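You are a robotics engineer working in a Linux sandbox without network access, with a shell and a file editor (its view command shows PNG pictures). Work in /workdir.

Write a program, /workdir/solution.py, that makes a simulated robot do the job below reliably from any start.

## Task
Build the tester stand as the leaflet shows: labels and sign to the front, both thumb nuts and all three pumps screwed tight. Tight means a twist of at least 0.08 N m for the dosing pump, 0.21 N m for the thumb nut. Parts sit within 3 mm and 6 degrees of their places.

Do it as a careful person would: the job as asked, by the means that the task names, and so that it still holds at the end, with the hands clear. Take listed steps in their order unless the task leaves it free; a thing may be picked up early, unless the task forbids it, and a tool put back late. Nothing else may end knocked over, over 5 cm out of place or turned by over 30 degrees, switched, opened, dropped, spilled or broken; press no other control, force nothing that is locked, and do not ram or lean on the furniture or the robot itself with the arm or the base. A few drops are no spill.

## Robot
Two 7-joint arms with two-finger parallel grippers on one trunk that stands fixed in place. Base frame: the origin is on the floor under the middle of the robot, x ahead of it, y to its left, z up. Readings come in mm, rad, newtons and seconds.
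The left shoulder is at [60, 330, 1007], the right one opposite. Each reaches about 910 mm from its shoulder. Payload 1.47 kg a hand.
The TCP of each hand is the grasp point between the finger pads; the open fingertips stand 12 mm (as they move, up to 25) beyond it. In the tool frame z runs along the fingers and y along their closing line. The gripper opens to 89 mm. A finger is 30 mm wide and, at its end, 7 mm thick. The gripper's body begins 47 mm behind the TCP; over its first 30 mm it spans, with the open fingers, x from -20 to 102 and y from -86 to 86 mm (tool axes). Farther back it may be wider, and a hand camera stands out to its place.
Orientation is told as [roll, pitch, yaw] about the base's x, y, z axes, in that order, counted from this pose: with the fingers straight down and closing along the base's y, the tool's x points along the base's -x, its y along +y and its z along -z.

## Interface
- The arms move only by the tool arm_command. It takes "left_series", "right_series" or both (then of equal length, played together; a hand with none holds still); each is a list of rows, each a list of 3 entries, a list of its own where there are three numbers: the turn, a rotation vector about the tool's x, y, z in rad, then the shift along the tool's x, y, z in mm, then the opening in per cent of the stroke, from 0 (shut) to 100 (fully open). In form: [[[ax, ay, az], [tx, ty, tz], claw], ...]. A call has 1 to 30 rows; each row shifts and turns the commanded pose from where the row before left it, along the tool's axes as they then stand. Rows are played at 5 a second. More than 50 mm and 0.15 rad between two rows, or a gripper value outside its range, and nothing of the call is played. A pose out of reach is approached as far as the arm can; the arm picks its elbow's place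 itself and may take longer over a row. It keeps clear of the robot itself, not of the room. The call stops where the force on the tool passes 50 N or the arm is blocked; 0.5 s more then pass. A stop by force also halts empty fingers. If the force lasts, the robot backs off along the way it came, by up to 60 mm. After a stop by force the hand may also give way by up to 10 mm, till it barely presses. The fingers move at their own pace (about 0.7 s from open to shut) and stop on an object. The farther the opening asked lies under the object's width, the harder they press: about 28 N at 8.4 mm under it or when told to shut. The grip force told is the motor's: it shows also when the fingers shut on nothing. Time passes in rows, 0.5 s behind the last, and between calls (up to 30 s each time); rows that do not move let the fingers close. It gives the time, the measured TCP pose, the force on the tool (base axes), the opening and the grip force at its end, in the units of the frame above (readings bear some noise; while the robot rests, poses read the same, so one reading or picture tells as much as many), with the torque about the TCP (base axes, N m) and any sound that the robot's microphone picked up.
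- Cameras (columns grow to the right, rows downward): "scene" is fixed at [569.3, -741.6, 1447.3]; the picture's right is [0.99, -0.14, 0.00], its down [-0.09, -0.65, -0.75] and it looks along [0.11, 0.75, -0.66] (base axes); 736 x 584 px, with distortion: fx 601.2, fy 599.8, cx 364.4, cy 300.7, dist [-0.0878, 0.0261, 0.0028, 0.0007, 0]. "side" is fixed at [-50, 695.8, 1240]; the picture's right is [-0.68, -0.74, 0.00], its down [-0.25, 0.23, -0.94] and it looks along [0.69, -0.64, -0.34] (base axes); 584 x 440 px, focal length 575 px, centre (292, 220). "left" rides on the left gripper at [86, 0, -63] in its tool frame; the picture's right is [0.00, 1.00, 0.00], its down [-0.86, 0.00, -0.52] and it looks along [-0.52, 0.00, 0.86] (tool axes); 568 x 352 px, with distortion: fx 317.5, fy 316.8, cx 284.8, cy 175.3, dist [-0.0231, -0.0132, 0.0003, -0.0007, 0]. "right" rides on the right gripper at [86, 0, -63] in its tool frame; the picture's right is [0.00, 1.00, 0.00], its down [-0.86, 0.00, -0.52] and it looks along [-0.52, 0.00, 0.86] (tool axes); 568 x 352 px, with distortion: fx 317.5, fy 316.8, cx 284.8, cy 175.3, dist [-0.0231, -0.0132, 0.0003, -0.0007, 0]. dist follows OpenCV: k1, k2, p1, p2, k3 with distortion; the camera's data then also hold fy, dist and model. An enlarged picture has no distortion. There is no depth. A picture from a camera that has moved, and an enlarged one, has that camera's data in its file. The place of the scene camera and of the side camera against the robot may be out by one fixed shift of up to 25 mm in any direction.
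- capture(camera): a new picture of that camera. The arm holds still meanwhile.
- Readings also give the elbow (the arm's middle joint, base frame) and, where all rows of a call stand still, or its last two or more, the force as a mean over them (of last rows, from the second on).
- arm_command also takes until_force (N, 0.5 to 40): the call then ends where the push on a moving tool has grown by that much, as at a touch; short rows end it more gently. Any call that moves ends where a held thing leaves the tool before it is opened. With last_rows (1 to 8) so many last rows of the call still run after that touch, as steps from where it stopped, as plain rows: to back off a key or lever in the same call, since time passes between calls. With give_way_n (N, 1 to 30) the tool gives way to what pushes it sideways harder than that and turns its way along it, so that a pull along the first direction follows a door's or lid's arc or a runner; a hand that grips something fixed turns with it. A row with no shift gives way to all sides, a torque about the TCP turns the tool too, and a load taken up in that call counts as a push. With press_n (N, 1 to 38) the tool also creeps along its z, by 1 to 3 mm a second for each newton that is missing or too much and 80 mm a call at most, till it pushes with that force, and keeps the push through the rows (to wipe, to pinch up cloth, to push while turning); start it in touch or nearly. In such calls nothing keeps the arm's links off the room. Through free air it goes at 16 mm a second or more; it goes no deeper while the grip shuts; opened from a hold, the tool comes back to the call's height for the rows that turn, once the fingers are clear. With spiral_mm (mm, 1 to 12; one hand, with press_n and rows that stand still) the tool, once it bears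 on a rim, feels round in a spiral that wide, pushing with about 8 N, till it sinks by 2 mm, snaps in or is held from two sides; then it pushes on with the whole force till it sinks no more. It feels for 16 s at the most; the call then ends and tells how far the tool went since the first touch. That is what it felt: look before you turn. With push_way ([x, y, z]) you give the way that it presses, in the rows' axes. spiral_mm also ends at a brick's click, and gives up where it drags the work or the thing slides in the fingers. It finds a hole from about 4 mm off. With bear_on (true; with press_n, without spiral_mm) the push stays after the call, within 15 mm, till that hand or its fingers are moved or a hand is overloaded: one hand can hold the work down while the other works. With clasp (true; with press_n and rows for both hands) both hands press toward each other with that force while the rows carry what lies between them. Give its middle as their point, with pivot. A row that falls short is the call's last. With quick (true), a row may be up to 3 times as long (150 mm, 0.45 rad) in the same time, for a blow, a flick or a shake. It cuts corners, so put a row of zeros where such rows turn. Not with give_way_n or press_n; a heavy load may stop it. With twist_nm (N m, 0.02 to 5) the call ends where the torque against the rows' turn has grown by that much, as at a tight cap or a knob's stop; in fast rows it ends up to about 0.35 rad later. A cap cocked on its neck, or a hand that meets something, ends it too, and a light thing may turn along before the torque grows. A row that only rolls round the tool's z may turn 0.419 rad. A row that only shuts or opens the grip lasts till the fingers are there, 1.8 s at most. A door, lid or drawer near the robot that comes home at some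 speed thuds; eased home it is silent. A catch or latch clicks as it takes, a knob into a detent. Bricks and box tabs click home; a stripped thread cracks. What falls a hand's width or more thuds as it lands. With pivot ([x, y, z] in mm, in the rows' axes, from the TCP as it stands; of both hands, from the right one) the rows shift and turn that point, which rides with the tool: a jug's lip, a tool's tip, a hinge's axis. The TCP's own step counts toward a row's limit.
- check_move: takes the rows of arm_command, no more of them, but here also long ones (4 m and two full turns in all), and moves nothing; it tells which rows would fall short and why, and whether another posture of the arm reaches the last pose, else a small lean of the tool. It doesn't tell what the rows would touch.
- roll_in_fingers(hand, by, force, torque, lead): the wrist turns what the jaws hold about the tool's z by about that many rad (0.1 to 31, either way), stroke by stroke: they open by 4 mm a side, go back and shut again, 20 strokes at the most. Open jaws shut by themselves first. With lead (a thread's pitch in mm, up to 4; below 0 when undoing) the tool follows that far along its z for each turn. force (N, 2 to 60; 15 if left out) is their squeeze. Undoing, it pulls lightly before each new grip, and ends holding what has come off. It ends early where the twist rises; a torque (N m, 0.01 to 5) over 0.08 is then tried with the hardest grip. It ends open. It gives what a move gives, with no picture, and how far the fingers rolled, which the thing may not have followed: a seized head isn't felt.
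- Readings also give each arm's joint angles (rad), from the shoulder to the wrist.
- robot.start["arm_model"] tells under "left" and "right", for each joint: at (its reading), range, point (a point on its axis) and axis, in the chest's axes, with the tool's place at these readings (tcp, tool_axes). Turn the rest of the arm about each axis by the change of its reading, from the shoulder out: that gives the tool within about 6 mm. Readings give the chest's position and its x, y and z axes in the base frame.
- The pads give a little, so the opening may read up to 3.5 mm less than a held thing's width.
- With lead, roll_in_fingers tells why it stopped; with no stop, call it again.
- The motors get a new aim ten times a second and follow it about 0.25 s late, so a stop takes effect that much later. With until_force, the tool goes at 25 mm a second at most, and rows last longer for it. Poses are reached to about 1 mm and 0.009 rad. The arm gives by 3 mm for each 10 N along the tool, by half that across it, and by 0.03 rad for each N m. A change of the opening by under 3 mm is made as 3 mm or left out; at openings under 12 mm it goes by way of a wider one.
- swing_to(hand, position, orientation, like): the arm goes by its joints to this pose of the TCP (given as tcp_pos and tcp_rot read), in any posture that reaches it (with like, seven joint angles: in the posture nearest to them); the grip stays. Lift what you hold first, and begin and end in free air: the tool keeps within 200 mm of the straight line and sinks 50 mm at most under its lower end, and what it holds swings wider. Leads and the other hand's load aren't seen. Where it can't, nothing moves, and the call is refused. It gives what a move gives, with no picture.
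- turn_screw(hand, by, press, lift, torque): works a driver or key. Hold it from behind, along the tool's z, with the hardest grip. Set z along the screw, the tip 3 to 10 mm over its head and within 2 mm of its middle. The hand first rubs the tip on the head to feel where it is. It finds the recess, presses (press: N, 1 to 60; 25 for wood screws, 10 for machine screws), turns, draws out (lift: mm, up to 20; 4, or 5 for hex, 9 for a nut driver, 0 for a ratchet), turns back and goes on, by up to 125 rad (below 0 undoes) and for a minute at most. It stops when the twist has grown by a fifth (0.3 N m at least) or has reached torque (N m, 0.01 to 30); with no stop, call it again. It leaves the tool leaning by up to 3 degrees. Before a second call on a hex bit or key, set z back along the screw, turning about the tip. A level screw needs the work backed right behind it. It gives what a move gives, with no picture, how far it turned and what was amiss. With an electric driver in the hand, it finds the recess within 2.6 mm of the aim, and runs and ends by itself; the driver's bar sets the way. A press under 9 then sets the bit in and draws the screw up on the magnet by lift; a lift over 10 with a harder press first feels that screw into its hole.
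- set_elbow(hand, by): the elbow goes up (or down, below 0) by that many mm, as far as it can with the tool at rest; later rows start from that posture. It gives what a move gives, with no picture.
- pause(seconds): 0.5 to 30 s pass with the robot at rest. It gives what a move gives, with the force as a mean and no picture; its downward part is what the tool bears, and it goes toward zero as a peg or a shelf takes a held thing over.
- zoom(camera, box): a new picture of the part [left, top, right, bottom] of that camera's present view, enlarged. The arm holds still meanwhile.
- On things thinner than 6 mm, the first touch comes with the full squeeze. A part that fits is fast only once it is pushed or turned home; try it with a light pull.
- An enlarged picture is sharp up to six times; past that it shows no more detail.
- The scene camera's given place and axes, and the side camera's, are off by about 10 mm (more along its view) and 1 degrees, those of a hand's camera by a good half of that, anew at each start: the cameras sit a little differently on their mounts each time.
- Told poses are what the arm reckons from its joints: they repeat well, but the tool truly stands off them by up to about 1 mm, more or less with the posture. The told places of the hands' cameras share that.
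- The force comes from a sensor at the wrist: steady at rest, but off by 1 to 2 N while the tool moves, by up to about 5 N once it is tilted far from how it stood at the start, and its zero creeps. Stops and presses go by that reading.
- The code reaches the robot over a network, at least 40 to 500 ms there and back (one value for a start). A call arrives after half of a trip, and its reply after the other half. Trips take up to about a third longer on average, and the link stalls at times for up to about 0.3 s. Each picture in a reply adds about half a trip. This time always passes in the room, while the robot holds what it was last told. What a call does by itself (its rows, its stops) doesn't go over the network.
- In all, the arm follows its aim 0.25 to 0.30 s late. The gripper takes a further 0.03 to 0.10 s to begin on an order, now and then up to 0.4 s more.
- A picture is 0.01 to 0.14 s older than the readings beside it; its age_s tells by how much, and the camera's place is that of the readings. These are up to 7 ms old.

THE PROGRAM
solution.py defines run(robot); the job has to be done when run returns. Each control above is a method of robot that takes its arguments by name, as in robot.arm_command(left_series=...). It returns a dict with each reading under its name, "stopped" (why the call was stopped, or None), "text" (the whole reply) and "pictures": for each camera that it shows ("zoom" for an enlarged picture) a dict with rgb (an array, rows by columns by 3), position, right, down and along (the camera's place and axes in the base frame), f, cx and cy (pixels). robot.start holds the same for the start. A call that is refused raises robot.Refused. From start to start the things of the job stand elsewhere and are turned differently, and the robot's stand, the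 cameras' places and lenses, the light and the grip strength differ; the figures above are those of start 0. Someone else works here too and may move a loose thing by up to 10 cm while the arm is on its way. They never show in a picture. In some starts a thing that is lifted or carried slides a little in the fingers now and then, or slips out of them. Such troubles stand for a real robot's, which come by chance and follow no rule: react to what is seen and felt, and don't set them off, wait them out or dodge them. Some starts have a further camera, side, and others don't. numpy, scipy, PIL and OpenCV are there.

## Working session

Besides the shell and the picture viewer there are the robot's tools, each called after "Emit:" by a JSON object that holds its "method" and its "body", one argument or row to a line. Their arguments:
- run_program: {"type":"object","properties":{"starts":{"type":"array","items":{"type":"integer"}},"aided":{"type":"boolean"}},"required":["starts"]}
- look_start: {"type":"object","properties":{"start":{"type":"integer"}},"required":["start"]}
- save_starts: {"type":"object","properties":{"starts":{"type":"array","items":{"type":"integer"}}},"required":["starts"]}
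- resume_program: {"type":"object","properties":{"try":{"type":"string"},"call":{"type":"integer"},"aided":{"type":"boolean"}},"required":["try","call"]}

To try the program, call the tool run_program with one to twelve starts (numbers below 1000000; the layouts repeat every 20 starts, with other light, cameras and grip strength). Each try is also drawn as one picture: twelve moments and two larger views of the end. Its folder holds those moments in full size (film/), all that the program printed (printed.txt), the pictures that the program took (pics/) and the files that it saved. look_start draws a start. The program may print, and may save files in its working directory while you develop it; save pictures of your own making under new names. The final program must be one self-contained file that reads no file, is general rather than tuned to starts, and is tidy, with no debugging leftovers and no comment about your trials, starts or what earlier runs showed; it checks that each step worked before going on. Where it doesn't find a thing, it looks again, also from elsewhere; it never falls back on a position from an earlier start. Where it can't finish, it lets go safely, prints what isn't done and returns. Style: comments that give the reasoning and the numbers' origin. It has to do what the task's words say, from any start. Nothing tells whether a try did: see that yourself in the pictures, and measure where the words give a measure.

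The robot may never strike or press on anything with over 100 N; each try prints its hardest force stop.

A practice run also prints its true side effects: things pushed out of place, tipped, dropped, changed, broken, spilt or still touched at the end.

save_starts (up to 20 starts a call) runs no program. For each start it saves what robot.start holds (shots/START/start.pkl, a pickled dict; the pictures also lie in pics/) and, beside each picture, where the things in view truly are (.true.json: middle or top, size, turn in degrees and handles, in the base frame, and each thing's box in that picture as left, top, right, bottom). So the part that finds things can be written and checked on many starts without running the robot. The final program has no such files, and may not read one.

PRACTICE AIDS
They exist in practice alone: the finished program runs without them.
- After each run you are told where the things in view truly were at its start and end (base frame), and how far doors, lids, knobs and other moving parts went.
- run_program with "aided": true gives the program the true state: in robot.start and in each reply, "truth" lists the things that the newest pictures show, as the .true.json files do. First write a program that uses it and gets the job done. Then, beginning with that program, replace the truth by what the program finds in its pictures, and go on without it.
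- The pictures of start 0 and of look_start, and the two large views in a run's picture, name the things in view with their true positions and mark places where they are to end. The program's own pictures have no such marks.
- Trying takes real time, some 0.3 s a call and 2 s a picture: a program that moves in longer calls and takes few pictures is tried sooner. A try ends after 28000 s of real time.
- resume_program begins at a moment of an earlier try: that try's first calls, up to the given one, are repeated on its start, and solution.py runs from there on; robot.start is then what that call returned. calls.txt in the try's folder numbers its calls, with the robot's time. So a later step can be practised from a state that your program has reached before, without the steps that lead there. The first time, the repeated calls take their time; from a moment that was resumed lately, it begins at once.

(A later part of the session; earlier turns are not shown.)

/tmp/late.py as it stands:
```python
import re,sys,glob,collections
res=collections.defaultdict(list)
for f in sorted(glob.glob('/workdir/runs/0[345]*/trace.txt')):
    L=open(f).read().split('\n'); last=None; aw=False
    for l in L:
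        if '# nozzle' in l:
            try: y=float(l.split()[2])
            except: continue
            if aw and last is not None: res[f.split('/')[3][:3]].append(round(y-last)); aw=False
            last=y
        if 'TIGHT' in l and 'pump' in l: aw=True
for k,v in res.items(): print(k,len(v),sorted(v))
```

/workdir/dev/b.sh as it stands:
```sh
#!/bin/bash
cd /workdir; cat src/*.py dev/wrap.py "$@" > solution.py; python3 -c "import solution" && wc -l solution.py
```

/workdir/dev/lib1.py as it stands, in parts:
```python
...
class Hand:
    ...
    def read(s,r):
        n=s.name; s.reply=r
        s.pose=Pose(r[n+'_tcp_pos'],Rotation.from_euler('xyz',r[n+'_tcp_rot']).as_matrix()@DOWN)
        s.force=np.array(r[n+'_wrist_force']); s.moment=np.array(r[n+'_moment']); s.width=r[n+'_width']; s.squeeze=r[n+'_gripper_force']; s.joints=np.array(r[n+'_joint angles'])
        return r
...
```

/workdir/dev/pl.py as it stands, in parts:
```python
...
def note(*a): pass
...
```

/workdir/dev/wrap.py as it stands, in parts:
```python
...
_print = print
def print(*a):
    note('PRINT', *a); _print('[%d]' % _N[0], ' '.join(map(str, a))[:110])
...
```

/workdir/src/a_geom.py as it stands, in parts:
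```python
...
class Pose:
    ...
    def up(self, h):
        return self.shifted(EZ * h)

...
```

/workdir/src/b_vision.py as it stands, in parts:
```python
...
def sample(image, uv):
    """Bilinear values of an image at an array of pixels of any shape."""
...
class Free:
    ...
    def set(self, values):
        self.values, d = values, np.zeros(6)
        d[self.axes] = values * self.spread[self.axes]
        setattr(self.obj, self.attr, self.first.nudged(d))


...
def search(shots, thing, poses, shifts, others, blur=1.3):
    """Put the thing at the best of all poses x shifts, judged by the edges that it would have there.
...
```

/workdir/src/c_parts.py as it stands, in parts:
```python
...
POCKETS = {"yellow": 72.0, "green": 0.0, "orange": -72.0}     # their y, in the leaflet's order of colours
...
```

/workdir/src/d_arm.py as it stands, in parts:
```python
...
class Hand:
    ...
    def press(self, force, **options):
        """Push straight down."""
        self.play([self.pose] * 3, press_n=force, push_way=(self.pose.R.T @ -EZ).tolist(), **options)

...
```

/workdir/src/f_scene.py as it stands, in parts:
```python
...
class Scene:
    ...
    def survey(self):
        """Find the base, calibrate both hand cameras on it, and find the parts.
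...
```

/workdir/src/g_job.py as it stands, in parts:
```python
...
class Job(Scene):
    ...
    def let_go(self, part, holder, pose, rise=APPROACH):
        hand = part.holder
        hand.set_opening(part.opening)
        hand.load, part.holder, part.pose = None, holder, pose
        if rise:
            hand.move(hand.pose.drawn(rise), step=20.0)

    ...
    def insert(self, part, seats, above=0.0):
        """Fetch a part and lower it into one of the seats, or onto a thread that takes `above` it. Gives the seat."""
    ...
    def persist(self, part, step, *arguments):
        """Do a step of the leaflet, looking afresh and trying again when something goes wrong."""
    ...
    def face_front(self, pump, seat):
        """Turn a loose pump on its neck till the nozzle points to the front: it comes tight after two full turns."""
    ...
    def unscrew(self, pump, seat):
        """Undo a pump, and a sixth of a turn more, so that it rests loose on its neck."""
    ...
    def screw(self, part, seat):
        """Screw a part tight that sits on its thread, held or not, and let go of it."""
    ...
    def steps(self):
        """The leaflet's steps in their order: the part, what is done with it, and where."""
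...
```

```bash
cd /workdir; python3 /tmp/late.py; grep -n "STEP dosing\|# nozzle\|TIGHT dos" runs/053_start130/trace.txt | head -40; awk '/STEP dosing/{k++} k==2' runs/053_start130/trace.txt | grep -v "# arc\|# align None" | sed 's/ q\[[^]]*\]//; s/ t=[0-9.]*//; s/arm_ //; s/ cpu [0-9.]*//' | cut -c1-190 | sed -n 18,75p
```

```text
046 7 [-44, -39, -9, -7, -4, -2, -2]
048 7 [-18, -18, -14, -3, -2, -2, -2]
050 1 [-2]
053 16 [-17, -17, -16, -16, -3, -3, -2, -2, -2, -2, -2, -2, -2, -1, -1, -1]
059 69 [-6, -6, -6, -6, -6, -5, -5, -4, -4, -4, -3, -3, -3, -3, -3, -3, -3, -3, -2, -2, -2, -2, -2, -2, -2, -2, -2, -2, -2, -2, -2, -2, -2, -2, -2, -2, -1, -1, -1, -1, -1, -1, -1, -1, -1, -1, 0, 0, 0, 0, 0, 0, 0, 0, 0, 0, 0, 1, 1, 1, 1, 1, 2, 2, 2, 2, 2, 10, 12]
407:   # ==== STEP dosing pump call 274
444:   # nozzle 0.5 0.96
485:   # TIGHT dosing pump turned 723 yaw -2
496:   # nozzle -1.5 0.9
497:   # ==== STEP dosing pump call 337
533:   # nozzle -0.8 0.84
584:   # TIGHT dosing pump turned 730 yaw -10
595:   # nozzle -16.6 0.9
647:   # nozzle 46.2 0.81
665:   # nozzle -6.8 0.86
681:   # nozzle 0.8 0.84
733:   # TIGHT dosing pump turned 734 yaw -12
744:   # nozzle -16.1 0.9
796:   # nozzle 37.9 0.85
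812:   # nozzle -1.0 0.86
859:   # TIGHT dosing pump turned 714 yaw 6
870:   # nozzle -2.5 0.96
871:   # ==== STEP dosing pump call 618
911:   # nozzle 0.2 0.78
953:   # TIGHT dosing pump turned 726 yaw -6
964:   # nozzle -2.6 0.95
350 r n=2  (703.4, -2.0, 967.5; yaw -172.5, tilt 7.6) F[-0.2  0.2  0. ] M[ 0.01 -0.04  0.  ] w=30.8
351 r n=24 {'until_force': 4.0} (706.3, 0.2, 881.2; yaw -172.6, tilt 6.1) F[-0.6  0.1  0.6] M[ 0.02 -0.06  0.  ] w=30.8 STOP stopped in row 24 (right hand): the force on the tool changed by 
352 r n=2  (706.1, 0.3, 881.6; yaw -172.6, tilt 6.0) F[-0.4  0.1 -2.1] M[ 0.   -0.03  0.  ] w=30.8
353 r n=3 {'until_force': 4.0} (706.1, 0.1, 881.0; yaw -172.6, tilt 6.0) F[-0.3  0.2  0.2] M[ 0.   -0.05  0.  ] w=30.4 STOP stopped in row 3 (right hand): the force on the tool changed by as
   # short dosing pump -0.2
354 r n=1  (706.2, 0.1, 881.0; yaw -172.6, tilt 6.0) F[-0.3  0.2  0.3] M[-0.01 -0.05  0.  ] w=42.8
355 r n=5  (705.6, -0.3, 951.0; yaw -172.5, tilt 7.2) F[-0.4  0.2  0.2] M[ 0.   -0.07 -0.01] w=42.8
356 r n=25  (582.7, 5.6, 966.6; yaw 0.0, tilt 24.0) F[-0.1  0.2  0.3] M[ 0.01  0.02 -0.02] w=88.8
357 capt r shot 43
   # refine ('dosing pump', (10.7, 0.3, 112.5; yaw 0.0, tilt 0.4)) 0.93 
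   # check dosing pump False 0.7 -0.4 (0.7, 0.3, -0.5; yaw 0.0, tilt 0.4)
358 r n=30  (667.6, -27.7, 980.1; yaw 140.8, tilt 14.7) F[-0.3  0.5  0.2] M[-0.08 -0.07  0.  ] w=88.8
359 r n=10  (695.1, -36.4, 983.7; yaw 74.7, tilt 14.2) F[-0.3  0.2  0. ] M[-0.02 -0.06 -0.01] w=88.8
360 capt r shot 44
   # refine ('dosing pump', (10.5, -0.3, 113.0; yaw -0.8, tilt 0.0)) 0.84 
   # nozzle -0.8 0.84
361 r n=30  (704.9, -8.8, 955.0; yaw -60.5, tilt 7.2) F[-0.2  0.2 -0.2] M[-0.02 -0.04  0.  ] w=43.2
362 r n=10  (707.7, -0.1, 946.7; yaw 7.2, tilt 7.1) F[-0.1  0.4 -0.1] M[-0.03 -0.02  0.  ] w=43.2
363 capt r shot 45
364 r n=2  (707.3, -1.1, 921.6; yaw 6.6, tilt 5.6) F[0.2 0.1 0.1] M[0.   0.02 0.01] w=43.2
365 r n=13 {'until_force': 4.0} (708.6, -1.3, 877.9; yaw 6.5, tilt 3.3) F[-0.3  0.3  0.2] M[-0.03 -0.05  0.  ] w=43.2
366 r n=1  (708.6, -1.0, 877.8; yaw 6.5, tilt 3.3) F[-0.2  0.6  0.3] M[-0.03 -0.06  0.  ] w=30.4
367 r n=3 {'press_n': 4.0} (708.8, -0.9, 877.7; yaw 6.5, tilt 3.4) F[-0.9  0.7  3.6] M[-0.06 -0.05 -0.01] w=30.4
368 r n=30 {'press_n': 4.0, 'twist_nm': 0.11} (708.8, -2.5, 875.8; yaw 166.5, tilt 3.2) F[ 2.2 -0.4  3.4] M[-0.38  0.    0.02] w=30.4
   # stroke dosing pump (10.6, -2.4, 110.9; yaw 159.3, tilt 6.5) 200 False
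369 r n=1  (708.5, -2.6, 875.6; yaw 166.5, tilt 3.2) F[0.  0.2 0.2] M[-0.02 -0.02  0.  ] w=43.6
370 r n=4  (707.3, -3.2, 923.4; yaw 166.6, tilt 5.6) F[-0.4  0.2 -0.1] M[-0.02 -0.09 -0.01] w=43.6
371 r n=26  (707.8, -1.9, 946.2; yaw -12.9, tilt 6.8) F[-0.2  0.6  0. ] M[-0.07 -0.05 -0.01] w=43.6
372 capt r shot 46
373 r n=2  (707.4, -1.2, 921.7; yaw -13.5, tilt 5.2) F[-0.3  0.3  0. ] M[-0.03 -0.05 -0.01] w=43.6
374 r n=13 {'until_force': 4.0} (708.6, -0.3, 878.4; yaw -13.1, tilt 3.8) F[-0.2  0.3  0.2] M[-0.04 -0.05  0.  ] w=43.6
375 r n=1  (708.4, -0.0, 877.4; yaw -13.0, tilt 3.8) F[0.1 0.4 0.3] M[-0.03 -0.05  0.  ] w=30.8
376 r n=20 {'press_n': 4.0, 'twist_nm': 0.11} (707.8, -2.2, 875.6; yaw 146.7, tilt 3.3) F[ 1.7 -1.1  3. ] M[-0.46  0.04  0.02] w=30.8
   # stroke dosing pump (10.3, -1.2, 108.6; yaw -40.7, tilt 7.1) 400 False
377 r n=1  (707.3, -2.0, 875.3; yaw 146.7, tilt 3.4) F[-0.3  0.2  0.3] M[-0.02 -0.06  0.  ] w=43.6
378 r n=4  (706.7, -2.7, 923.4; yaw 146.7, tilt 5.3) F[-0.1  0.2  0.3] M[-0.02 -0.02  0.  ] w=43.6
379 r n=26  (707.3, -1.9, 948.0; yaw -33.2, tilt 6.9) F[-0.2  0.3  0.4] M[-0.04 -0.03  0.  ] w=43.6
380 capt r shot 47
381 r n=2  (708.6, -1.2, 922.3; yaw -33.2, tilt 5.5) F[-0.1  0.2  0.3] M[-0.02 -0.02 -0.01] w=43.6
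382 r n=13 {'until_force': 4.0} (708.5, -1.4, 877.1; yaw -33.3, tilt 3.4) F[0.  0.3 0.3] M[-0.03 -0.02  0.  ] w=43.6
383 r n=1  (708.5, -1.4, 877.1; yaw -33.3, tilt 3.4) F[0.2 0.4 0.5] M[-0.04 -0.02  0.  ] w=30.8
384 r n=20 {'press_n': 4.0, 'twist_nm': 0.11} (707.7, -2.0, 874.7; yaw 126.3, tilt 3.2) F[1.8 0.4 4.2] M[-0.32  0.14  0.03] w=30.8
   # stroke dosing pump (9.2, -0.8, 107.3; yaw 119.0, tilt 6.5) 601 False
385 r n=1  (707.6, -2.0, 874.5; yaw 126.5, tilt 3.2) F[-0.2  0.1  0.1] M[ 0.   -0.05  0.  ] w=42.4
386 r n=4  (705.3, -3.6, 922.5; yaw 126.6, tilt 5.2) F[0.1 0.2 0.3] M[-0.01  0.    0.  ] w=42.4
387 r n=25  (707.6, -1.7, 947.7; yaw -53.6, tilt 6.8) F[-0.2  0.1  0.2] M[-0.01 -0.03  0.  ] w=42.4
388 capt r shot 48
389 r n=2  (707.6, -2.1, 922.2; yaw -53.7, tilt 5.6) F[-0.2  0.   0.7] M[ 0.02 -0.06  0.  ] w=42.4
390 r n=13 {'until_force': 4.0} (707.7, -0.6, 875.3; yaw -53.2, tilt 3.3) F[-0.2  0.1  0.2] M[-0.01 -0.05  0.  ] w=42.4
391 r n=1  (707.7, -0.6, 875.7; yaw -53.2, tilt 3.3) F[0.  0.3 0.6] M[-0.02 -0.03  0.  ] w=30.8
392 r n=20 {'press_n': 4.0, 'twist_nm': 0.11} (708.3, -0.6, 874.1; yaw -167.7, tilt 3.3) F[0.4 1.3 0.9] M[-0.03 -0.07 -0.13] w=30.8 STOP stopped in row 13 (right hand): the torque grew by th
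393 r n=2  (708.6, -1.0, 874.2; yaw -169.7, tilt 3.4) F[0.5 0.  0.5] M[-0.1  -0.08  0.01] w=30.8
394 r n=2  (708.4, -1.0, 874.2; yaw -171.9, tilt 3.3) F[-0.4  0.3  0.2] M[-0.1  -0.06  0.12] w=30.8
395 r n=2  (708.3, -1.3, 874.3; yaw -174.1, tilt 3.4) F[0.2 0.2 0.2] M[-0.06 -0.05  0.14] w=30.8
396 r n=2  (708.2, -1.7, 874.3; yaw -176.4, tilt 3.4) F[ 0.4 -0.3  0.2] M[-0.14 -0.05  0.14] w=30.8
397 r n=2  (708.0, -1.5, 874.3; yaw -178.8, tilt 3.5) F[ 0.7 -1.2  0.2] M[-0.28 -0.11  0.14] w=30.8
398 r n=2  (708.1, -1.5, 874.3; yaw 179.0, tilt 3.4) F[ 1.  -1.6  0.3] M[-0.25 -0.11  0.2 ] w=30.8
399 r n=2  (708.1, -1.1, 874.2; yaw 177.2, tilt 3.4) F[0.7 0.  0.1] M[-0.15 -0.09  0.42] w=30.8
```

```bash
cd /workdir; cat /tmp/last.py; cat > /tmp/l2.py <<'E'
import re,glob,sys
for f in sorted(glob.glob('/workdir/runs/053*/trace.txt')+glob.glob('/workdir/runs/048*/trace.txt')):
    L=open(f).read().split('\n'); last=None
    for i,l in enumerate(L):
        if '# nozzle' in l:
            try: last=float(l.split()[2])
            except: pass
        if 'TIGHT dos' in l:
            j=i
            while 'twist_nm' not in L[j]: j-=1
            seq=[]
            for m in L[j:i-2]:
                g=re.search(r'\((\S+), (\S+), (\S+); yaw (\S+), tilt (\S+)\) F\[(.*?)\] M\[(.*?)\] w=(\S+)',m)
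                if g and float(g.group(8))<33: seq.append((float(g.group(4)),float(g.group(7).split()[2]),float(g.group(2)),g.group(8)))
            k=i
            while k<len(L) and '# nozzle' not in L[k]: k+=1
            if k==len(L): continue
            fin=float(L[k].split()[2]); y0=seq[-1][0]
            print(f.split('/')[3], 'y%4.0f'%seq[0][2], l.split()[5], 'start %.1f end %.1f'%(last,fin), ' '.join('%.0f:%.2f'%((y-y0+180)%360-180,t) for y,t,_,w in seq), set(s[3] for s in seq))
E
python3 /tmp/l2.py
```

```text
import re,sys
for run in sys.argv[1:]:
    L=open(f'/workdir/runs/{run}/trace.txt').read().split('\n')
    last=None; rec=None; seq=[]
    for i,l in enumerate(L):
        m=re.search(r'^(\d+) .*arm_ (\w) n=(\d+) (\{.*\})? .*yaw ([-\d.]+), tilt ([\d.]+)\) F\[(.*?)\] M\[(.*?)\] w=([\d.]+)',l)
        if m and m[4] and 'twist_nm' in m[4]:
            if '# stroke' in ''.join(L[i-12:i]) and not seq or True: pass
            seq.append('|%s%.0f:%.2f'%('*' if 'STOP' in l else '',float(m[5]),float(m[8].split()[2])))
        elif m and m[3]=='2' and seq and 'twist_nm' in ''.join(L[i-10:i]) and '# stroke' not in ''.join(L[max(j for j in range(i) if 'twist_nm' in L[j]):i]): seq.append('%.0f:%.2f'%(float(m[5]),float(m[8].split()[2])))
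        if '# nozzle' in l:
            y=float(l.split()[2])
            if rec: print(run[:3],run[9:],'%5.0f'%(y-last),rec); rec=None
            last=y; seq=[]
        if 'TIGHT dosing' in l: rec=l.split()[5]+' '+' '.join(seq)
048_start72 y -71 725 start 1.1 end -1.4 15:-0.12 13:0.04 11:0.13 9:0.14 7:0.14 4:0.15 2:0.43 0:0.41 {'30.5', '30.8'}
048_start72 y  -1 717 start 26.6 end 25.0 13:-0.11 11:0.04 9:0.15 7:0.13 4:0.15 2:0.31 0:0.36 {'30.5', '30.8'}
048_start72 y  -1 726 start 0.2 end -14.0 11:-0.10 9:0.02 7:0.12 5:0.10 2:0.16 0:0.16 {'30.8'}
048_start72 y  -2 718 start 0.6 end -2.5 15:-0.12 13:0.02 11:0.14 9:0.14 6:0.14 4:0.15 2:0.36 0:0.38 {'30.5', '30.8'}
048_start72 y  72 722 start -39.6 end -41.1 11:-0.14 9:0.02 7:0.13 4:0.14 2:0.15 0:0.26 {'30.8'}
048_start72 y  72 739 start 0.2 end -17.9 10:-0.15 9:0.03 7:0.13 4:0.14 2:0.21 0:0.43 {'30.5', '30.8'}
048_start72 y  72 740 start 0.8 end -17.5 10:-0.15 8:0.01 6:0.15 4:0.15 2:0.42 0:0.40 {'30.5', '30.8'}
053_start122 y -72 721 start -1.3 end -3.2 11:-0.14 9:0.00 7:0.13 4:0.12 2:0.14 0:0.34 {'30.7', '30.4'}
053_start122 y  -2 717 start 0.9 end -0.5 15:-0.12 13:0.01 11:0.12 9:0.12 7:0.12 4:0.13 2:0.25 0:0.31 {'30.7', '30.4'}
053_start122 y  72 722 start -1.4 end -2.9 11:-0.10 9:0.03 6:0.16 4:0.16 2:0.24 0:0.35 {'30.7', '30.4'}
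053_start126 y -73 726 start -0.2 end -3.2 13:-0.02 11:0.02 9:0.16 7:0.15 4:0.16 3:0.34 0:0.33 {'30.4', '30.8'}
053_start126 y  -2 718 start -0.0 end -1.8 13:-0.11 11:0.04 9:0.15 6:0.16 4:0.16 2:0.26 0:0.30 {'30.8'}
053_start126 y  72 724 start -0.6 end -2.0 11:-0.10 9:0.00 6:0.12 4:0.12 2:0.19 0:0.30 {'30.8'}
053_start127 y -72 734 start -0.1 end -16.8 11:-0.10 9:0.02 7:0.14 5:0.13 2:0.17 0:0.22 {'30.4'}
053_start127 y -71 723 start 2.3 end 0.9 9:-0.11 7:0.04 5:0.15 2:0.16 0:0.16 {'30.8'}
053_start127 y  -1 715 start 1.2 end -0.5 10:-0.12 9:0.01 7:0.16 4:0.15 2:0.12 0:0.35 {'30.8'}
053_start127 y  73 738 start 0.6 end -15.0 10:-0.15 9:0.02 7:0.14 4:0.12 2:0.40 0:0.36 {'30.8'}
053_start127 y  72 723 start 1.3 end -1.0 13:-0.12 11:0.02 9:0.14 6:0.16 4:0.14 2:0.14 0:0.41 {'30.8'}
053_start130 y -72 723 start 0.5 end -1.5 6:-0.13 4:0.03 2:0.17 0:0.40 {'30.4', '30.8'}
053_start130 y  -1 730 start -0.8 end -16.6 15:-0.13 13:0.01 11:0.12 9:0.14 6:0.14 4:0.14 2:0.20 0:0.42 {'30.8'}
053_start130 y  -1 734 start 0.8 end -16.1 17:-0.05 16:0.02 13:0.13 11:0.13 9:0.13 6:0.13 4:0.14 2:0.34 0:0.41 {'30.4', '30.8'}
053_start130 y  -1 714 start -1.0 end -2.5 11:-0.13 9:0.02 7:0.12 5:0.13 2:0.14 0:0.14 {'30.8'}
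053_start130 y  71 726 start 0.2 end -2.6 10:-0.13 8:0.01 6:0.15 4:0.14 2:0.41 0:0.40 {'30.8'}
```

```bash
cd /workdir; cat dev/x20.py; for r in 056 057 058; do echo == $r; cat runs/${r}_start130/printed.txt | cut -c1-400 | head -30; done
```

```text
def experiment(job):
    steps = list(job.steps())
    pump = min([p for p in job.pumps if p.holder is None], key=lambda p: p.pose.p[1]); seats = steps[8][2]
    seat = job.insert(pump, seats, 6.0); job.let_go(pump, job.base, seat.up(6.0))
    hand, low, high = job.screwing_hand(pump, seats[0])
    job.take_straight(hand, pump, seats[0], 0)
    first = hand.pose
    res = collections.defaultdict(str)
    V = dict(slow4=(4., [0,0,0,0,1,2,4,6,6]), quick4=(4., [0,0,0,0,6,6]), slow8=(8., [0,0,0,0,1,2,4,6,6]), slow2=(2., [0,0,0,0,1,2,4,6,6]),
             long4=(4., [0,0,0,0,1,2,4,6,9,13,19,22,22]), back4=(4., [0,0,-10,-20,-20,-20,-19,-18,-16,-14,-14]))
    def held(z):
        hand.play([hand.pose.up(3.0)])
        for _ in range(8):
            if hand.pose.p[2] > z + 2.0: return False
            if hand.force[2] < -4.5: return True
            hand.play([hand.pose.up(1.2)])
        return None
    try:
      for rep in range(6):
        for name, (push, lead) in V.items():
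            down = hand.pose
            hand.press(push); F = hand.force
            hand.play([hand.pose @ Pose(R=rz(a)) for a in lead], press_n=push)
            F2, M2, z = hand.force, hand.moment, hand.pose.p[2]
            h = held(down.p[2])
            res[name] += 'H' if h else '.'
            note('trial', name, h, 'z %.1f %.1f' % (down.p[2], z), down.p[:2], 'F', F, F2, 'M', M2)
            k = 0
            while h:
                hand.twist(-30, 11.0, press_n=2.0)
                h = held(down.p[2]); k += 1
                if k > 3: raise Trouble('stuck')
            hand.move(Pose(hand.pose.p, first.R)); hand.feel(Pose(down.p - EZ, first.R), 3.0)
            if hand.pose.p[2] > down.p[2] + 2.5: hand.press(6.0, spiral_mm=3.0)
            hand.set_opening(pump.opening); hand.move(first.up(3)); hand.move(first); hand.set_opening(pump.width - 12)
    finally:
        for k in res: _print(k, res[k])
== 056
(4.0, 0) ...
(4.0, 2) ...
(4.0, 5) ...
(4.0, 9) ...
(4.0, 13) ...
(4.0, 17) ...
(4.0, 22) ...
(8.0, 0) ...
(8.0, 2) ...
(8.0, 5) ...
(8.0, 9) ...
(8.0, 13) ...
(8.0, 17) ...
(8.0, 22) ...
calls 275 shots 3 wall 895
== 057
(4.0, 0) ...
(4.0, 2) H..
(4.0, 5) ...
(4.0, 9) ...
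(4.0, 17) ...
(8.0, 0) ...
(8.0, 2) ...
(8.0, 5) H..
(8.0, 9) H..
(8.0, 17) ...
calls 273 shots 3 wall 814
== 058
slow4 H...HH
quick4 .....H
slow8 ......
slow2 ......
long4 HHHHHH
back4 ......
calls 544 shots 3 wall 1384
```

```bash
cd /workdir; cat > /tmp/l3.py <<'E'
import re,glob,sys
for f in sorted(glob.glob('/workdir/runs/053*/trace.txt')+glob.glob('/workdir/runs/048*/trace.txt')):
    L=open(f).read().split('\n'); out=[]
    P=lambda m: re.search(r'^(\d+) .* n=(\d+) (\{.*\})? ?\((\S+), (\S+), (\S+); yaw (\S+), tilt (\S+)\) F\[(.*?)\] M\[(.*?)\] w=(\S+)',m)
    on=False
    for i,l in enumerate(L):
        if 'STEP' in l:
            on='dosing' in l
            if on: out.append('\n  ')
        if not on: continue
        if '# short dos' in l:
            out.append('INS['+' '.join('%s:%s'%(g.group(6),g.group(9).split()[2]) for g in map(P,L[i-3:i]) if g)+']')
        if "'until_force': 6.0" in l:
            out.append('FF['+' '.join('%s/%s:%s,%s'%(g.group(6),g.group(7),g.group(9).split()[2],g.group(10).split()[2]) for g in map(P,L[i-1:i+4]) if g and float(g.group(11))<33)+']')
        if '# nozzle' in l: out.append('N'+l.split()[2])
        if 'TIGHT dos' in l: out.append('T'+l.split()[5]+'\n      ')
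    print(f.split('/')[3],' '.join(out))
E
python3 /tmp/l3.py
```

```text
048_start72 
   INS[880.8:0.7 881.8:-1.6 880.8:2.1] N1.1 FF[877.9/-171.3:0.6,0.01 878.3/-171.3:-1.2,0.01 877.9/-171.3:1.1,0.01 878.3/-171.3:-1.2,0.01 878.2/-171.3:0.3,0.01] FF[877.9/-171.3:1.1,0.01 878.3/-171.3:-1.2,0.01 878.2/-171.3:0.3,0.01] T725
       N-1.4 
   INS[882.5:0.1 883.1:-2.1 882.6:2.6] N-4.0 FF[878.8/-176.4:-0.3,0.01 882.8/-176.4:-1.2,0.01 883.2/-145.9:-0.5,0. 879.1/-146.0:1.2,0.01] N26.6 T717
       N25.0 N-3.2 FF[878.6/-175.4:-0.5,0.01 882.1/-175.4:-0.6,0. 882.1/-170.9:-0.7,0.01 878.7/-170.9:-0.7,0.01] N0.2 T726
       N-14.0 N-9.7 FF[878.6/177.7:-0.4,0.01 882.2/177.7:-0.4,0. 881.9/-170.9:-0.6,0.01 878.5/-170.9:-1.,0.02] N0.6 T718
       N-2.5 
   INS[888.1:0. 883.0:0.8] N0.3 FF[876.7/-172.2:-0.4,0.01 879.7/-172.2:-0.5,0.01 880.1/149.3:-0.4,0. 876.9/149.3:-0.7,0.01] N-39.6 T722
       N-41.1 N0.2 T739
       N-17.9 N0.8 T740
       N-17.5
053_start122 
   INS[886.5:0.1 881.7:1.2] N-1.3 T721
       N-3.2 
   INS[886.2:-0.2 881.3:1.] N-3.4 FF[877.8/-175.9:0.6,-0.01 881.5/-175.9:-0.4,-0.01 881.9/-171.2:0.,-0.01 877.6/-171.2:-0.2,-0.02] N0.9 T717
       N-0.5 
   INS[883.1:1.3 883.7:-1.3 882.8:1.3] N-1.4 T722
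       N-2.9
053_start126 
   INS[882.5:-0.1 883.5:-2.5 882.5:1.4] N-0.2 T726
       N-3.2 
   INS[886.5:-0.6 888.8:-0.6 881.9:2.6] N-0.0 T718
       N-1.8 
   INS[883.7:-0.1 884.4:-2.8 883.7:2.] N-0.6 T724
       N-2.0
053_start127 
   INS[881.6:0.5 882.2:-2.3 881.5:1.6] N-0.1 T734
       N-16.8 N43.9 FF[877.2/-128.5:-0.4,0.01 881.6/-128.5:-0.8,0.01 880.7/-170.9:-1.2,0.01 877.4/-170.8:-1.6,0.] N2.3 T723
       N0.9 
   INS[882.8:0.1 883.7:-2.2 882.9:1.6] N-4.2 FF[877.0/-176.6:-0.3,0.01 881.2/-176.6:-0.8,0. 881.2/-170.7:-0.4,0.01 877.2/-170.9:-0.1,0.02] N1.2 T715
       N-0.5 
   INS[888.1:-0.7 883.6:0.6] N-4.5 FF[878.3/-176.9:1.2,0. 882.6/-176.9:0.9,-0.01 882.3/-171.0:0.2,0. 878.2/-171.0:0.8,-0.01 879.1/-171.0:-2.1,0.] N0.6 T738
       N-15.0 N46.2 FF[876.7/-126.7:1.,0.02 880.9/-126.7:0.2,0.01 881.0/-171.4:0.8,0.01 876.6/-171.3:1.4,0.] N1.3 T723
       N-1.0
053_start130 
   INS[881.7:0.6 882.9:-2. 881.7:2.7] N0.5 T723
       N-1.5 
   INS[881.2:0.6 881.6:-2.1 881.0:0.2] N-0.8 T730
       N-16.6 N46.2 FF[876.5/-126.1:0.1,0.01 881.4/-126.1:2.2,0. 880.0/-170.9:0.2,0.01 876.7/-170.7:0.5,0.02 877.0/-170.7:-0.1,0.] N-6.8 FF[876.1/-179.5:0.4,0. 879.3/-179.5:0.,0.01 879.3/-171.5:0.1,0. 877.0/-171.5:0.2,0.] N0.8 T734
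       N-16.1 N37.9 FF[877.3/-134.9:1.9,0. 880.3/-134.9:0.2,0. 879.8/-171.1:0.4,0.01 877.7/-171.1:0.7,-0.01] N-1.0 T714
       N-2.5 
   INS[968.9:0.3 968.7:0.2 882.9:2.9] N0.2 T726
       N-2.6
```

```bash
cd /workdir; cat > dev/x22.py <<'E'

import random
_V = dict(A=(4., (0,0,0,0,1,2,4,6,9,13,19)), Q=(4., (0,0,0,0,11)), P=(10., (0,0,0,0,11)), S=(4., (0,0,0,0)+tuple(range(2,38,2))), W=(4., (0,0,0,0,6,0,6,0,0,11)))
_NOW = ['A']
_twist0 = Hand.twist
def _twist(self, degrees, pace, lead=(), **o):
    if lead and isinstance(self.load, Pump):
        o['press_n'], lead = _V[_NOW[0]]
        if o['press_n'] > 4: self.press(o['press_n'])
    return _twist0(self, degrees, pace, lead, **o)
Hand.twist = _twist
def _run(robot):
    job = Job(robot); job.survey(); steps = list(job.steps())
    random.seed(repr(job.base.pose) + repr(job.hands[0].mount.p))
    k = random.randrange(3); y = sorted(POCKETS.values())[k]
    job.persist(*[s for s in steps[1:4] if s[2][0].p[1] == y][0])
    for s in steps[4:7]: job.persist(*s)
    pump, _, seats = steps[7 + k]
    def put(pump, seats):
        seat = job.insert(pump, seats, 6.0); job.let_go(pump, job.base, seat.up(6.0))
    job.persist(pump, put, seats)
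    order = random.sample('AQPSW', 5) + random.sample('AQPSW', 5); out = []
    last = []
    nz = job.nozzle
    def nozzle(p):
        last.append(nz(p)); return last[-1]
    job.nozzle = nozzle
    try:
        for v in order:
            _NOW[0] = v
            job.face_front(pump, seats[0]); a = last[-1]
            job.screw(pump, seats[0]); b = job.nozzle(pump)
            out.append('%s %.0f/%.0f' % (v, a, b - a)); note('RESULT', v, k, round(a, 1), round(b - a, 1))
            if len(out) < len(order): job.unscrew(pump, seats[0])
    finally:
        _print('y', y, '; '.join(out))
E
dev/b.sh dev/x22.py
```

```text
2237 solution.py
```

Emit:
{"method": "run_program", "body": {
  "starts": [0,1,2,3,4,25,26,27,28,29]
}}

```text
start 0: the program ran to its end; ended at 2528 s after 1212 calls; force stops 0; side effects: none; picture: runs/060_start0/film.png
truly, at the start (base frame, mm): tester bottle middle [586.0, 307.0, 792.0], turned -70.0 degrees; tester bottle middle [567.0, 406.0, 792.0], turned -103.0 degrees; tester bottle middle [568.0, 216.0, 792.0], turned -81.0 degrees; locking plate middle [685.0, 330.0, 758.0], turned -90.0 degrees; drip tray middle [638.0, -281.0, 749.0], turned -87.0 degrees; tester sign middle [770.0, 290.0, 841.0], turned -90.0 degrees; dosing pump middle [748.0, -230.0, 812.0], turned -90.0 degrees; dosing pump middle [748.0, -300.0, 812.0], turned -90.0 degrees; dosing pump middle [748.0, -370.0, 812.0], turned -90.0 degrees; thumb nut middle [558.0, -235.0, 748.0], turned -74.0 degrees; thumb nut middle [586.0, -297.0, 748.0], turned -90.0 degrees
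truly, at the end (base frame, mm): tester bottle middle [586.0, 307.0, 792.0], turned -70.0 degrees; tester bottle middle [567.0, 406.0, 792.0], turned -103.0 degrees; tester bottle middle [710.0, -72.0, 806.0], turned -92.0 degrees; locking plate middle [710.0, -1.0, 839.0], turned -90.0 degrees; drip tray middle [638.0, -281.0, 749.0], turned -87.0 degrees; tester sign middle [772.0, 290.0, 841.0], turned -90.0 degrees; dosing pump middle [748.0, -230.0, 812.0], turned -90.0 degrees; dosing pump middle [748.0, -300.0, 812.0], turned -90.0 degrees; dosing pump middle [703.0, -70.0, 827.0], turned -108.0 degrees; thumb nut middle [710.0, 126.0, 850.0], turned -91.0 degrees; thumb nut middle [710.0, -126.0, 850.0], turned -118.0 degrees; tester stand base middle [700.0, 0.0, 801.0], turned -90.0 degrees; leaflet middle [1039.0, -78.0, 873.0], turned -84.0 degrees
y -72.0 W -0/-3; S 2/-5; Q -0/-2; P 0/-3; A 2/-4; S 1/-12; P 0/-4; Q 1/-2; W 1/-1; A 1/-19
calls 1212 shots 107 wall 2774

start 1: the program ran to its end; ended at 2661 s after 1248 calls; force stops 0; side effects: none; picture: runs/060_start1/film.png
truly, at the start (base frame, mm): tester bottle middle [608.0, 303.0, 792.0], turned -88.0 degrees; tester bottle middle [572.0, 406.0, 792.0], turned -137.0 degrees; tester bottle middle [577.0, 151.0, 792.0], turned -111.0 degrees; locking plate middle [685.0, 330.0, 758.0], turned -90.0 degrees; drip tray middle [664.0, -268.0, 749.0], turned -91.0 degrees; tester sign middle [770.0, 290.0, 841.0], turned -90.0 degrees; dosing pump middle [748.0, -230.0, 812.0], turned -90.0 degrees; dosing pump middle [748.0, -300.0, 812.0], turned -90.0 degrees; dosing pump middle [748.0, -370.0, 812.0], turned -90.0 degrees; thumb nut middle [583.0, -94.0, 748.0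], turned -74.0 degrees; thumb nut middle [550.0, -201.0, 748.0], turned -91.0 degrees
truly, at the end (base frame, mm): tester bottle middle [608.0, 303.0, 792.0], turned -88.0 degrees; tester bottle middle [572.0, 406.0, 792.0], turned -137.0 degrees; tester bottle middle [710.0, -72.0, 806.0], turned -92.0 degrees; locking plate middle [710.0, -1.0, 839.0], turned -90.0 degrees; drip tray middle [664.0, -268.0, 749.0], turned -91.0 degrees; tester sign middle [772.0, 290.0, 841.0], turned -90.0 degrees; dosing pump middle [748.0, -230.0, 812.0], turned -90.0 degrees; dosing pump middle [748.0, -300.0, 812.0], turned -90.0 degrees; dosing pump middle [703.0, -72.0, 827.0], turned -91.0 degrees; thumb nut middle [710.0, 126.0, 850.0], turned -101.0 degrees; thumb nut middle [710.0, -126.0, 850.0], turned -75.0 degrees; tester stand base middle [700.0, 0.0, 801.0], turned -90.0 degrees; leaflet middle [998.0, 82.0, 873.0], turned -99.0 degrees
[76] trouble: the fingers shut to 14.9 mm on the thumb nut
y -72.0 A 1/-2; Q 1/-3; S 2/-14; W 2/-4; P 1/-17; Q 3/-4; W 2/-2; A 4/-18; P 2/-5; S 2/-3
calls 1248 shots 111 wall 2868

start 2: the program ran to its end; ended at 1549 s after 713 calls; force stops 0; side effects: ts pump1 is still touched; picture: runs/060_start2/film.png
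truly, at the start (base frame, mm): tester bottle middle [580.0, 296.0, 792.0], turned -68.0 degrees; tester bottle middle [542.0, 411.0, 792.0], turned -118.0 degrees; tester bottle middle [553.0, 110.0, 792.0], turned -99.0 degrees; locking plate middle [685.0, 330.0, 758.0], turned -90.0 degrees; drip tray middle [615.0, -262.0, 749.0], turned -104.0 degrees; tester sign middle [770.0, 290.0, 841.0], turned -90.0 degrees; dosing pump middle [748.0, -230.0, 812.0], turned -90.0 degrees; dosing pump middle [748.0, -300.0, 812.0], turned -90.0 degrees; dosing pump middle [748.0, -370.0, 812.0], turned -90.0 degrees; thumb nut middle [542.0, -121.0, 748.0], turned -97.0 degrees; thumb nut middle [535.0, -291.0, 748.0], turned -105.0 degrees
truly, at the end (base frame, mm): tester bottle middle [580.0, 296.0, 792.0], turned -68.0 degrees; tester bottle middle [711.0, 0.0, 806.0], turned -90.0 degrees; tester bottle middle [553.0, 110.0, 792.0], turned -99.0 degrees; locking plate middle [710.0, -1.0, 839.0], turned -90.0 degrees; drip tray middle [615.0, -262.0, 749.0], turned -104.0 degrees; tester sign middle [772.0, 290.0, 841.0], turned -90.0 degrees; dosing pump middle [748.0, -230.0, 812.0], turned -90.0 degrees; dosing pump middle [708.0, -5.0, 833.0], turned -31.0 degrees; dosing pump middle [748.0, -370.0, 812.0], turned -90.0 degrees; thumb nut middle [710.0, 126.0, 850.0], turned -123.0 degrees; thumb nut middle [710.0, -126.0, 850.0], turned -139.0 degrees; tester stand base middle [700.0, 0.0, 801.0], turned -90.0 degrees; leaflet middle [1045.0, 23.0, 873.0], turned -100.0 degrees
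y 0.0 P -0/-2; Q 0/-17; W 1/-2; S 2/-3; A 4/-3
GAVE UP the fingers met something above the dosing pump
calls 713 shots 96 wall 1763

start 3: the program ran to its end; ended at 2562 s after 1144 calls; force stops 0; side effects: ts pump2 is still touched; picture: runs/060_start3/film.png
truly, at the start (base frame, mm): tester bottle middle [586.0, 312.0, 792.0], turned -93.0 degrees; tester bottle middle [540.0, 410.0, 792.0], turned -113.0 degrees; tester bottle middle [560.0, 209.0, 792.0], turned -81.0 degrees; locking plate middle [685.0, 330.0, 758.0], turned -90.0 degrees; drip tray middle [611.0, -264.0, 749.0], turned -87.0 degrees; tester sign middle [770.0, 290.0, 841.0], turned -90.0 degrees; dosing pump middle [748.0, -230.0, 812.0], turned -90.0 degrees; dosing pump middle [748.0, -300.0, 812.0], turned -90.0 degrees; dosing pump middle [748.0, -370.0, 812.0], turned -90.0 degrees; thumb nut middle [548.0, -218.0, 748.0], turned -116.0 degrees; thumb nut middle [543.0, -270.0, 748.0], turned -105.0 degrees; tester stand base middle [700.0, 0.0, 801.0], turned -90.0 degrees
truly, at the end (base frame, mm): tester bottle middle [586.0, 312.0, 792.0], turned -93.0 degrees; tester bottle middle [540.0, 410.0, 792.0], turned -113.0 degrees; tester bottle middle [710.0, -72.0, 806.0], turned -89.0 degrees; locking plate middle [711.0, -1.0, 839.0], turned -90.0 degrees; drip tray middle [611.0, -264.0, 749.0], turned -87.0 degrees; tester sign middle [772.0, 290.0, 841.0], turned -90.0 degrees; dosing pump middle [748.0, -230.0, 812.0], turned -90.0 degrees; dosing pump middle [748.0, -300.0, 812.0], turned -90.0 degrees; dosing pump middle [706.0, -76.0, 833.0], turned -41.0 degrees; thumb nut middle [710.0, 126.0, 850.0], turned -138.0 degrees; thumb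 nut middle [710.0, -126.0, 850.0], turned -132.0 degrees; tester stand base middle [700.0, 0.0, 801.0], turned -90.0 degrees; leaflet middle [988.0, 24.0, 873.0], turned -86.0 degrees
y -72.0 A 0/-2; P 1/-1; W 1/-4; S 1/-17; Q 3/-0; A -21/-3; W 1/-3; P 1/-2; S 2/-12
GAVE UP the fingers met something above the dosing pump
calls 1144 shots 101 wall 2782

start 4: the program ran to its end; ended at 2737 s after 1258 calls; force stops 0; side effects: none; picture: runs/060_start4/film.png
truly, at the start (base frame, mm): tester bottle middle [574.0, 296.0, 792.0], turned -74.0 degrees; tester bottle middle [609.0, 414.0, 792.0], turned -105.0 degrees; tester bottle middle [559.0, 200.0, 792.0], turned -104.0 degrees; locking plate middle [685.0, 330.0, 758.0], turned -90.0 degrees; drip tray middle [651.0, -296.0, 749.0], turned -89.0 degrees; tester sign middle [770.0, 290.0, 841.0], turned -90.0 degrees; dosing pump middle [748.0, -230.0, 812.0], turned -90.0 degrees; dosing pump middle [748.0, -300.0, 812.0], turned -90.0 degrees; dosing pump middle [748.0, -370.0, 812.0], turned -90.0 degrees; thumb nut middle [549.0, -212.0, 748.0], turned -61.0 degrees; thumb nut middle [577.0, -282.0, 748.0], turned -76.0 degrees
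truly, at the end (base frame, mm): tester bottle middle [574.0, 296.0, 792.0], turned -74.0 degrees; tester bottle middle [710.0, 0.0, 806.0], turned -90.0 degrees; tester bottle middle [559.0, 200.0, 792.0], turned -104.0 degrees; locking plate middle [711.0, -1.0, 839.0], turned -90.0 degrees; drip tray middle [651.0, -296.0, 749.0], turned -89.0 degrees; tester sign middle [772.0, 290.0, 841.0], turned -90.0 degrees; dosing pump middle [748.0, -230.0, 812.0], turned -90.0 degrees; dosing pump middle [704.0, -1.0, 838.0], turned -81.0 degrees; dosing pump middle [748.0, -370.0, 812.0], turned -90.0 degrees; thumb nut middle [710.0, 126.0, 850.0], turned -96.0 degrees; thumb nut middle [710.0, -126.0, 850.0], turned -107.0 degrees; tester stand base middle [700.0, 0.0, 801.0], turned -90.0 degrees; leaflet middle [957.0, 123.0, 873.0], turned -83.0 degrees
[69] trouble: the fingers shut to 14.4 mm on the thumb nut
y 0.0 Q 1/-1; W 0/-2; P 2/-27; A -0/3; S 0/-1; S 0/-17; W 0/-2; Q -2/1; A 4/-3
GAVE UP the nozzle of the dosing pump can't be made out
calls 1258 shots 176 wall 3009

start 25: the program ran to its end; ended at 2297 s after 1083 calls; force stops 0; side effects: none; picture: runs/060_start25/film.png
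truly, at the start (base frame, mm): tester bottle middle [570.0, 307.0, 792.0], turned -83.0 degrees; tester bottle middle [571.0, 402.0, 792.0], turned -112.0 degrees; tester bottle middle [555.0, 99.0, 792.0], turned -59.0 degrees; locking plate middle [685.0, 330.0, 758.0], turned -90.0 degrees; drip tray middle [677.0, -270.0, 749.0], turned -96.0 degrees; tester sign middle [770.0, 290.0, 841.0], turned -90.0 degrees; dosing pump middle [748.0, -230.0, 812.0], turned -90.0 degrees; dosing pump middle [748.0, -300.0, 812.0], turned -90.0 degrees; dosing pump middle [748.0, -370.0, 812.0], turned -90.0 degrees; thumb nut middle [541.0, -251.0, 748.0], turned -67.0 degrees; thumb nut middle [594.0, -183.0, 748.0], turned -85.0 degrees
truly, at the end (base frame, mm): tester bottle middle [710.0, 72.0, 806.0], turned -92.0 degrees; tester bottle middle [571.0, 402.0, 792.0], turned -112.0 degrees; tester bottle middle [555.0, 99.0, 792.0], turned -59.0 degrees; locking plate middle [710.0, 0.0, 839.0], turned -90.0 degrees; drip tray middle [677.0, -270.0, 749.0], turned -96.0 degrees; tester sign middle [772.0, 290.0, 841.0], turned -90.0 degrees; dosing pump middle [703.0, 72.0, 827.0], turned -90.0 degrees; dosing pump middle [748.0, -300.0, 812.0], turned -90.0 degrees; dosing pump middle [748.0, -370.0, 812.0], turned -90.0 degrees; thumb nut middle [710.0, -126.0, 850.0], turned -93.0 degrees; thumb nut middle [710.0, 126.0, 850.0], turned -113.0 degrees; tester stand base middle [700.0, 0.0, 801.0], turned -90.0 degrees; leaflet middle [1023.0, -12.0, 873.0], turned -74.0 degrees
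y 72.0 A 1/-2; W 1/-3; S 0/-16; P 1/-3; Q -1/-2; Q 1/-2; W 2/-1; A 1/-2; S 1/-16; P 3/-2
calls 1083 shots 97 wall 2588

start 26: the program ran to its end; ended at 2565 s after 1197 calls; force stops 0; side effects: none; picture: runs/060_start26/film.png
truly, at the start (base frame, mm): tester bottle middle [546.0, 298.0, 792.0], turned -83.0 degrees; tester bottle middle [557.0, 398.0, 792.0], turned -137.0 degrees; tester bottle middle [613.0, 252.0, 792.0], turned -84.0 degrees; locking plate middle [685.0, 330.0, 758.0], turned -90.0 degrees; drip tray middle [639.0, -278.0, 749.0], turned -70.0 degrees; tester sign middle [770.0, 290.0, 841.0], turned -90.0 degrees; dosing pump middle [748.0, -230.0, 812.0], turned -90.0 degrees; dosing pump middle [748.0, -300.0, 812.0], turned -90.0 degrees; dosing pump middle [748.0, -370.0, 812.0], turned -90.0 degrees; thumb nut middle [555.0, -186.0, 748.0], turned -60.0 degrees; thumb nut middle [533.0, -315.0, 748.0], turned -65.0 degrees; tester stand base middle [700.0, 0.0, 801.0], turned -90.0 degrees
truly, at the end (base frame, mm): tester bottle middle [546.0, 298.0, 792.0], turned -83.0 degrees; tester bottle middle [557.0, 398.0, 792.0], turned -137.0 degrees; tester bottle middle [710.0, -72.0, 806.0], turned -91.0 degrees; locking plate middle [711.0, -1.0, 839.0], turned -90.0 degrees; drip tray middle [639.0, -278.0, 749.0], turned -70.0 degrees; tester sign middle [771.0, 290.0, 841.0], turned -90.0 degrees; dosing pump middle [748.0, -230.0, 812.0], turned -90.0 degrees; dosing pump middle [748.0, -300.0, 812.0], turned -90.0 degrees; dosing pump middle [703.0, -72.0, 827.0], turned -93.0 degrees; thumb nut middle [710.0, 126.0, 850.0], turned -96.0 degrees; thumb nut middle [710.0, -126.0, 850.0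], turned -95.0 degrees; tester stand base middle [700.0, 0.0, 801.0], turned -90.0 degrees; leaflet middle [1022.0, 68.0, 873.0], turned -74.0 degrees
y -72.0 S 1/-3; Q 1/-4; P 2/-1; W 1/-3; A 1/-1; W 0/-17; S 1/-4; A 3/-0; Q 0/-3; P 1/-4
calls 1197 shots 107 wall 2816

start 27: the program ran to its end; ended at 2730 s after 1200 calls; force stops 0; side effects: none; picture: runs/060_start27/film.png
truly, at the start (base frame, mm): tester bottle middle [594.0, 295.0, 792.0], turned -61.0 degrees; tester bottle middle [575.0, 397.0, 792.0], turned -75.0 degrees; tester bottle middle [591.0, 191.0, 792.0], turned -93.0 degrees; locking plate middle [685.0, 330.0, 758.0], turned -90.0 degrees; drip tray middle [677.0, -334.0, 749.0], turned -94.0 degrees; tester sign middle [770.0, 290.0, 841.0], turned -90.0 degrees; dosing pump middle [748.0, -230.0, 812.0], turned -90.0 degrees; dosing pump middle [748.0, -300.0, 812.0], turned -90.0 degrees; dosing pump middle [748.0, -370.0, 812.0], turned -90.0 degrees; thumb nut middle [558.0, -221.0, 748.0], turned -102.0 degrees; thumb nut middle [585.0, -284.0, 748.0], turned -68.0 degrees; tester stand base middle [700.0, 0.0, 801.0], turned -90.0 degrees
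truly, at the end (base frame, mm): tester bottle middle [594.0, 295.0, 792.0], turned -61.0 degrees; tester bottle middle [575.0, 397.0, 792.0], turned -75.0 degrees; tester bottle middle [709.0, -73.0, 806.0], turned -92.0 degrees; locking plate middle [710.0, -2.0, 839.0], turned -91.0 degrees; drip tray middle [677.0, -334.0, 749.0], turned -94.0 degrees; tester sign middle [772.0, 290.0, 841.0], turned -90.0 degrees; dosing pump middle [748.0, -230.0, 812.0], turned -90.0 degrees; dosing pump middle [748.0, -300.0, 812.0], turned -90.0 degrees; dosing pump middle [703.0, -73.0, 827.0], turned -92.0 degrees; thumb nut middle [710.0, 125.0, 850.0], turned -115.0 degrees; thumb nut middle [709.0, -127.0, 850.0], turned -80.0 degrees; tester stand base middle [700.0, -1.0, 801.0], turned -90.0 degrees; leaflet middle [969.0, -76.0, 873.0], turned -82.0 degrees
y -72.0 W -0/-3; A 2/-4; Q 2/-4; P 2/-3; S 2/-4; A 0/-16; W 1/-3; Q 2/-18; S 2/-2; P 1/-3
calls 1200 shots 104 wall 2961

start 28: the program ran to its end; ended at 3012 s after 1279 calls; force stops 0; side effects: none; picture: runs/060_start28/film.png
truly, at the start (base frame, mm): tester bottle middle [568.0, 293.0, 792.0], turned -95.0 degrees; tester bottle middle [571.0, 422.0, 792.0], turned -112.0 degrees; tester bottle middle [606.0, 198.0, 792.0], turned -80.0 degrees; locking plate middle [685.0, 330.0, 758.0], turned -90.0 degrees; drip tray middle [634.0, -264.0, 749.0], turned -99.0 degrees; tester sign middle [770.0, 290.0, 841.0], turned -90.0 degrees; dosing pump middle [748.0, -230.0, 812.0], turned -90.0 degrees; dosing pump middle [748.0, -300.0, 812.0], turned -90.0 degrees; dosing pump middle [748.0, -370.0, 812.0], turned -90.0 degrees; thumb nut middle [536.0, -256.0, 748.0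], turned -116.0 degrees; thumb nut middle [565.0, -336.0, 748.0], turned -87.0 degrees; tester stand base middle [700.0, 0.0, 801.0], turned -90.0 degrees
truly, at the end (base frame, mm): tester bottle middle [568.0, 293.0, 792.0], turned -95.0 degrees; tester bottle middle [710.0, -1.0, 806.0], turned -91.0 degrees; tester bottle middle [606.0, 198.0, 792.0], turned -80.0 degrees; locking plate middle [710.0, -1.0, 839.0], turned -90.0 degrees; drip tray middle [634.0, -264.0, 749.0], turned -99.0 degrees; tester sign middle [772.0, 290.0, 841.0], turned -90.0 degrees; dosing pump middle [748.0, -230.0, 812.0], turned -90.0 degrees; dosing pump middle [703.0, 1.0, 827.0], turned -107.0 degrees; dosing pump middle [748.0, -370.0, 812.0], turned -90.0 degrees; thumb nut middle [710.0, 125.0, 850.0], turned -116.0 degrees; thumb nut middle [710.0, -127.0, 850.0], turned -113.0 degrees; tester stand base middle [700.0, -1.0, 801.0], turned -90.0 degrees; leaflet middle [979.0, -114.0, 873.0], turned -88.0 degrees
[129] trouble: the fingers shut to 14.5 mm on the thumb nut
y 0.0 Q 2/-16; A 1/-2; W 2/-3; S 2/-2; P 3/-3; W 0/-3; P -0/-3; A 0/1; Q -0/-2; S -1/-16
calls 1279 shots 174 wall 3221

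start 29: the program ran to its end; ended at 2206 s after 1088 calls; force stops 0; side effects: none; picture: runs/060_start29/film.png
truly, at the start (base frame, mm): tester bottle middle [562.0, 318.0, 792.0], turned -97.0 degrees; tester bottle middle [563.0, 417.0, 792.0], turned -112.0 degrees; tester bottle middle [568.0, 149.0, 792.0], turned -98.0 degrees; locking plate middle [685.0, 330.0, 758.0], turned -90.0 degrees; drip tray middle [668.0, -313.0, 749.0], turned -89.0 degrees; tester sign middle [770.0, 290.0, 841.0], turned -90.0 degrees; dosing pump middle [748.0, -230.0, 812.0], turned -90.0 degrees; dosing pump middle [748.0, -300.0, 812.0], turned -90.0 degrees; dosing pump middle [748.0, -370.0, 812.0], turned -90.0 degrees; thumb nut middle [563.0, -177.0, 748.0], turned -124.0 degrees; thumb nut middle [554.0, -309.0, 748.0], turned -112.0 degrees
truly, at the end (base frame, mm): tester bottle middle [709.0, 72.0, 806.0], turned -92.0 degrees; tester bottle middle [563.0, 417.0, 792.0], turned -112.0 degrees; tester bottle middle [568.0, 149.0, 792.0], turned -98.0 degrees; locking plate middle [710.0, 0.0, 839.0], turned -90.0 degrees; drip tray middle [668.0, -313.0, 749.0], turned -89.0 degrees; tester sign middle [772.0, 290.0, 841.0], turned -90.0 degrees; dosing pump middle [703.0, 72.0, 827.0], turned -91.0 degrees; dosing pump middle [748.0, -300.0, 812.0], turned -90.0 degrees; dosing pump middle [748.0, -370.0, 812.0], turned -90.0 degrees; thumb nut middle [709.0, 126.0, 850.0], turned -112.0 degrees; thumb nut middle [709.0, -126.0, 850.0], turned -125.0 degrees; tester stand base middle [699.0, 0.0, 801.0], turned -90.0 degrees; leaflet middle [1032.0, 5.0, 873.0], turned -91.0 degrees
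[129] trouble: the thumb nut is not where it was
y 72.0 Q 2/-7; S 3/-3; W 2/-2; A 2/-1; P 0/-2; Q 1/-1; P 1/-2; W 2/-1; S 1/0; A 1/-1
calls 1088 shots 106 wall 2543
```

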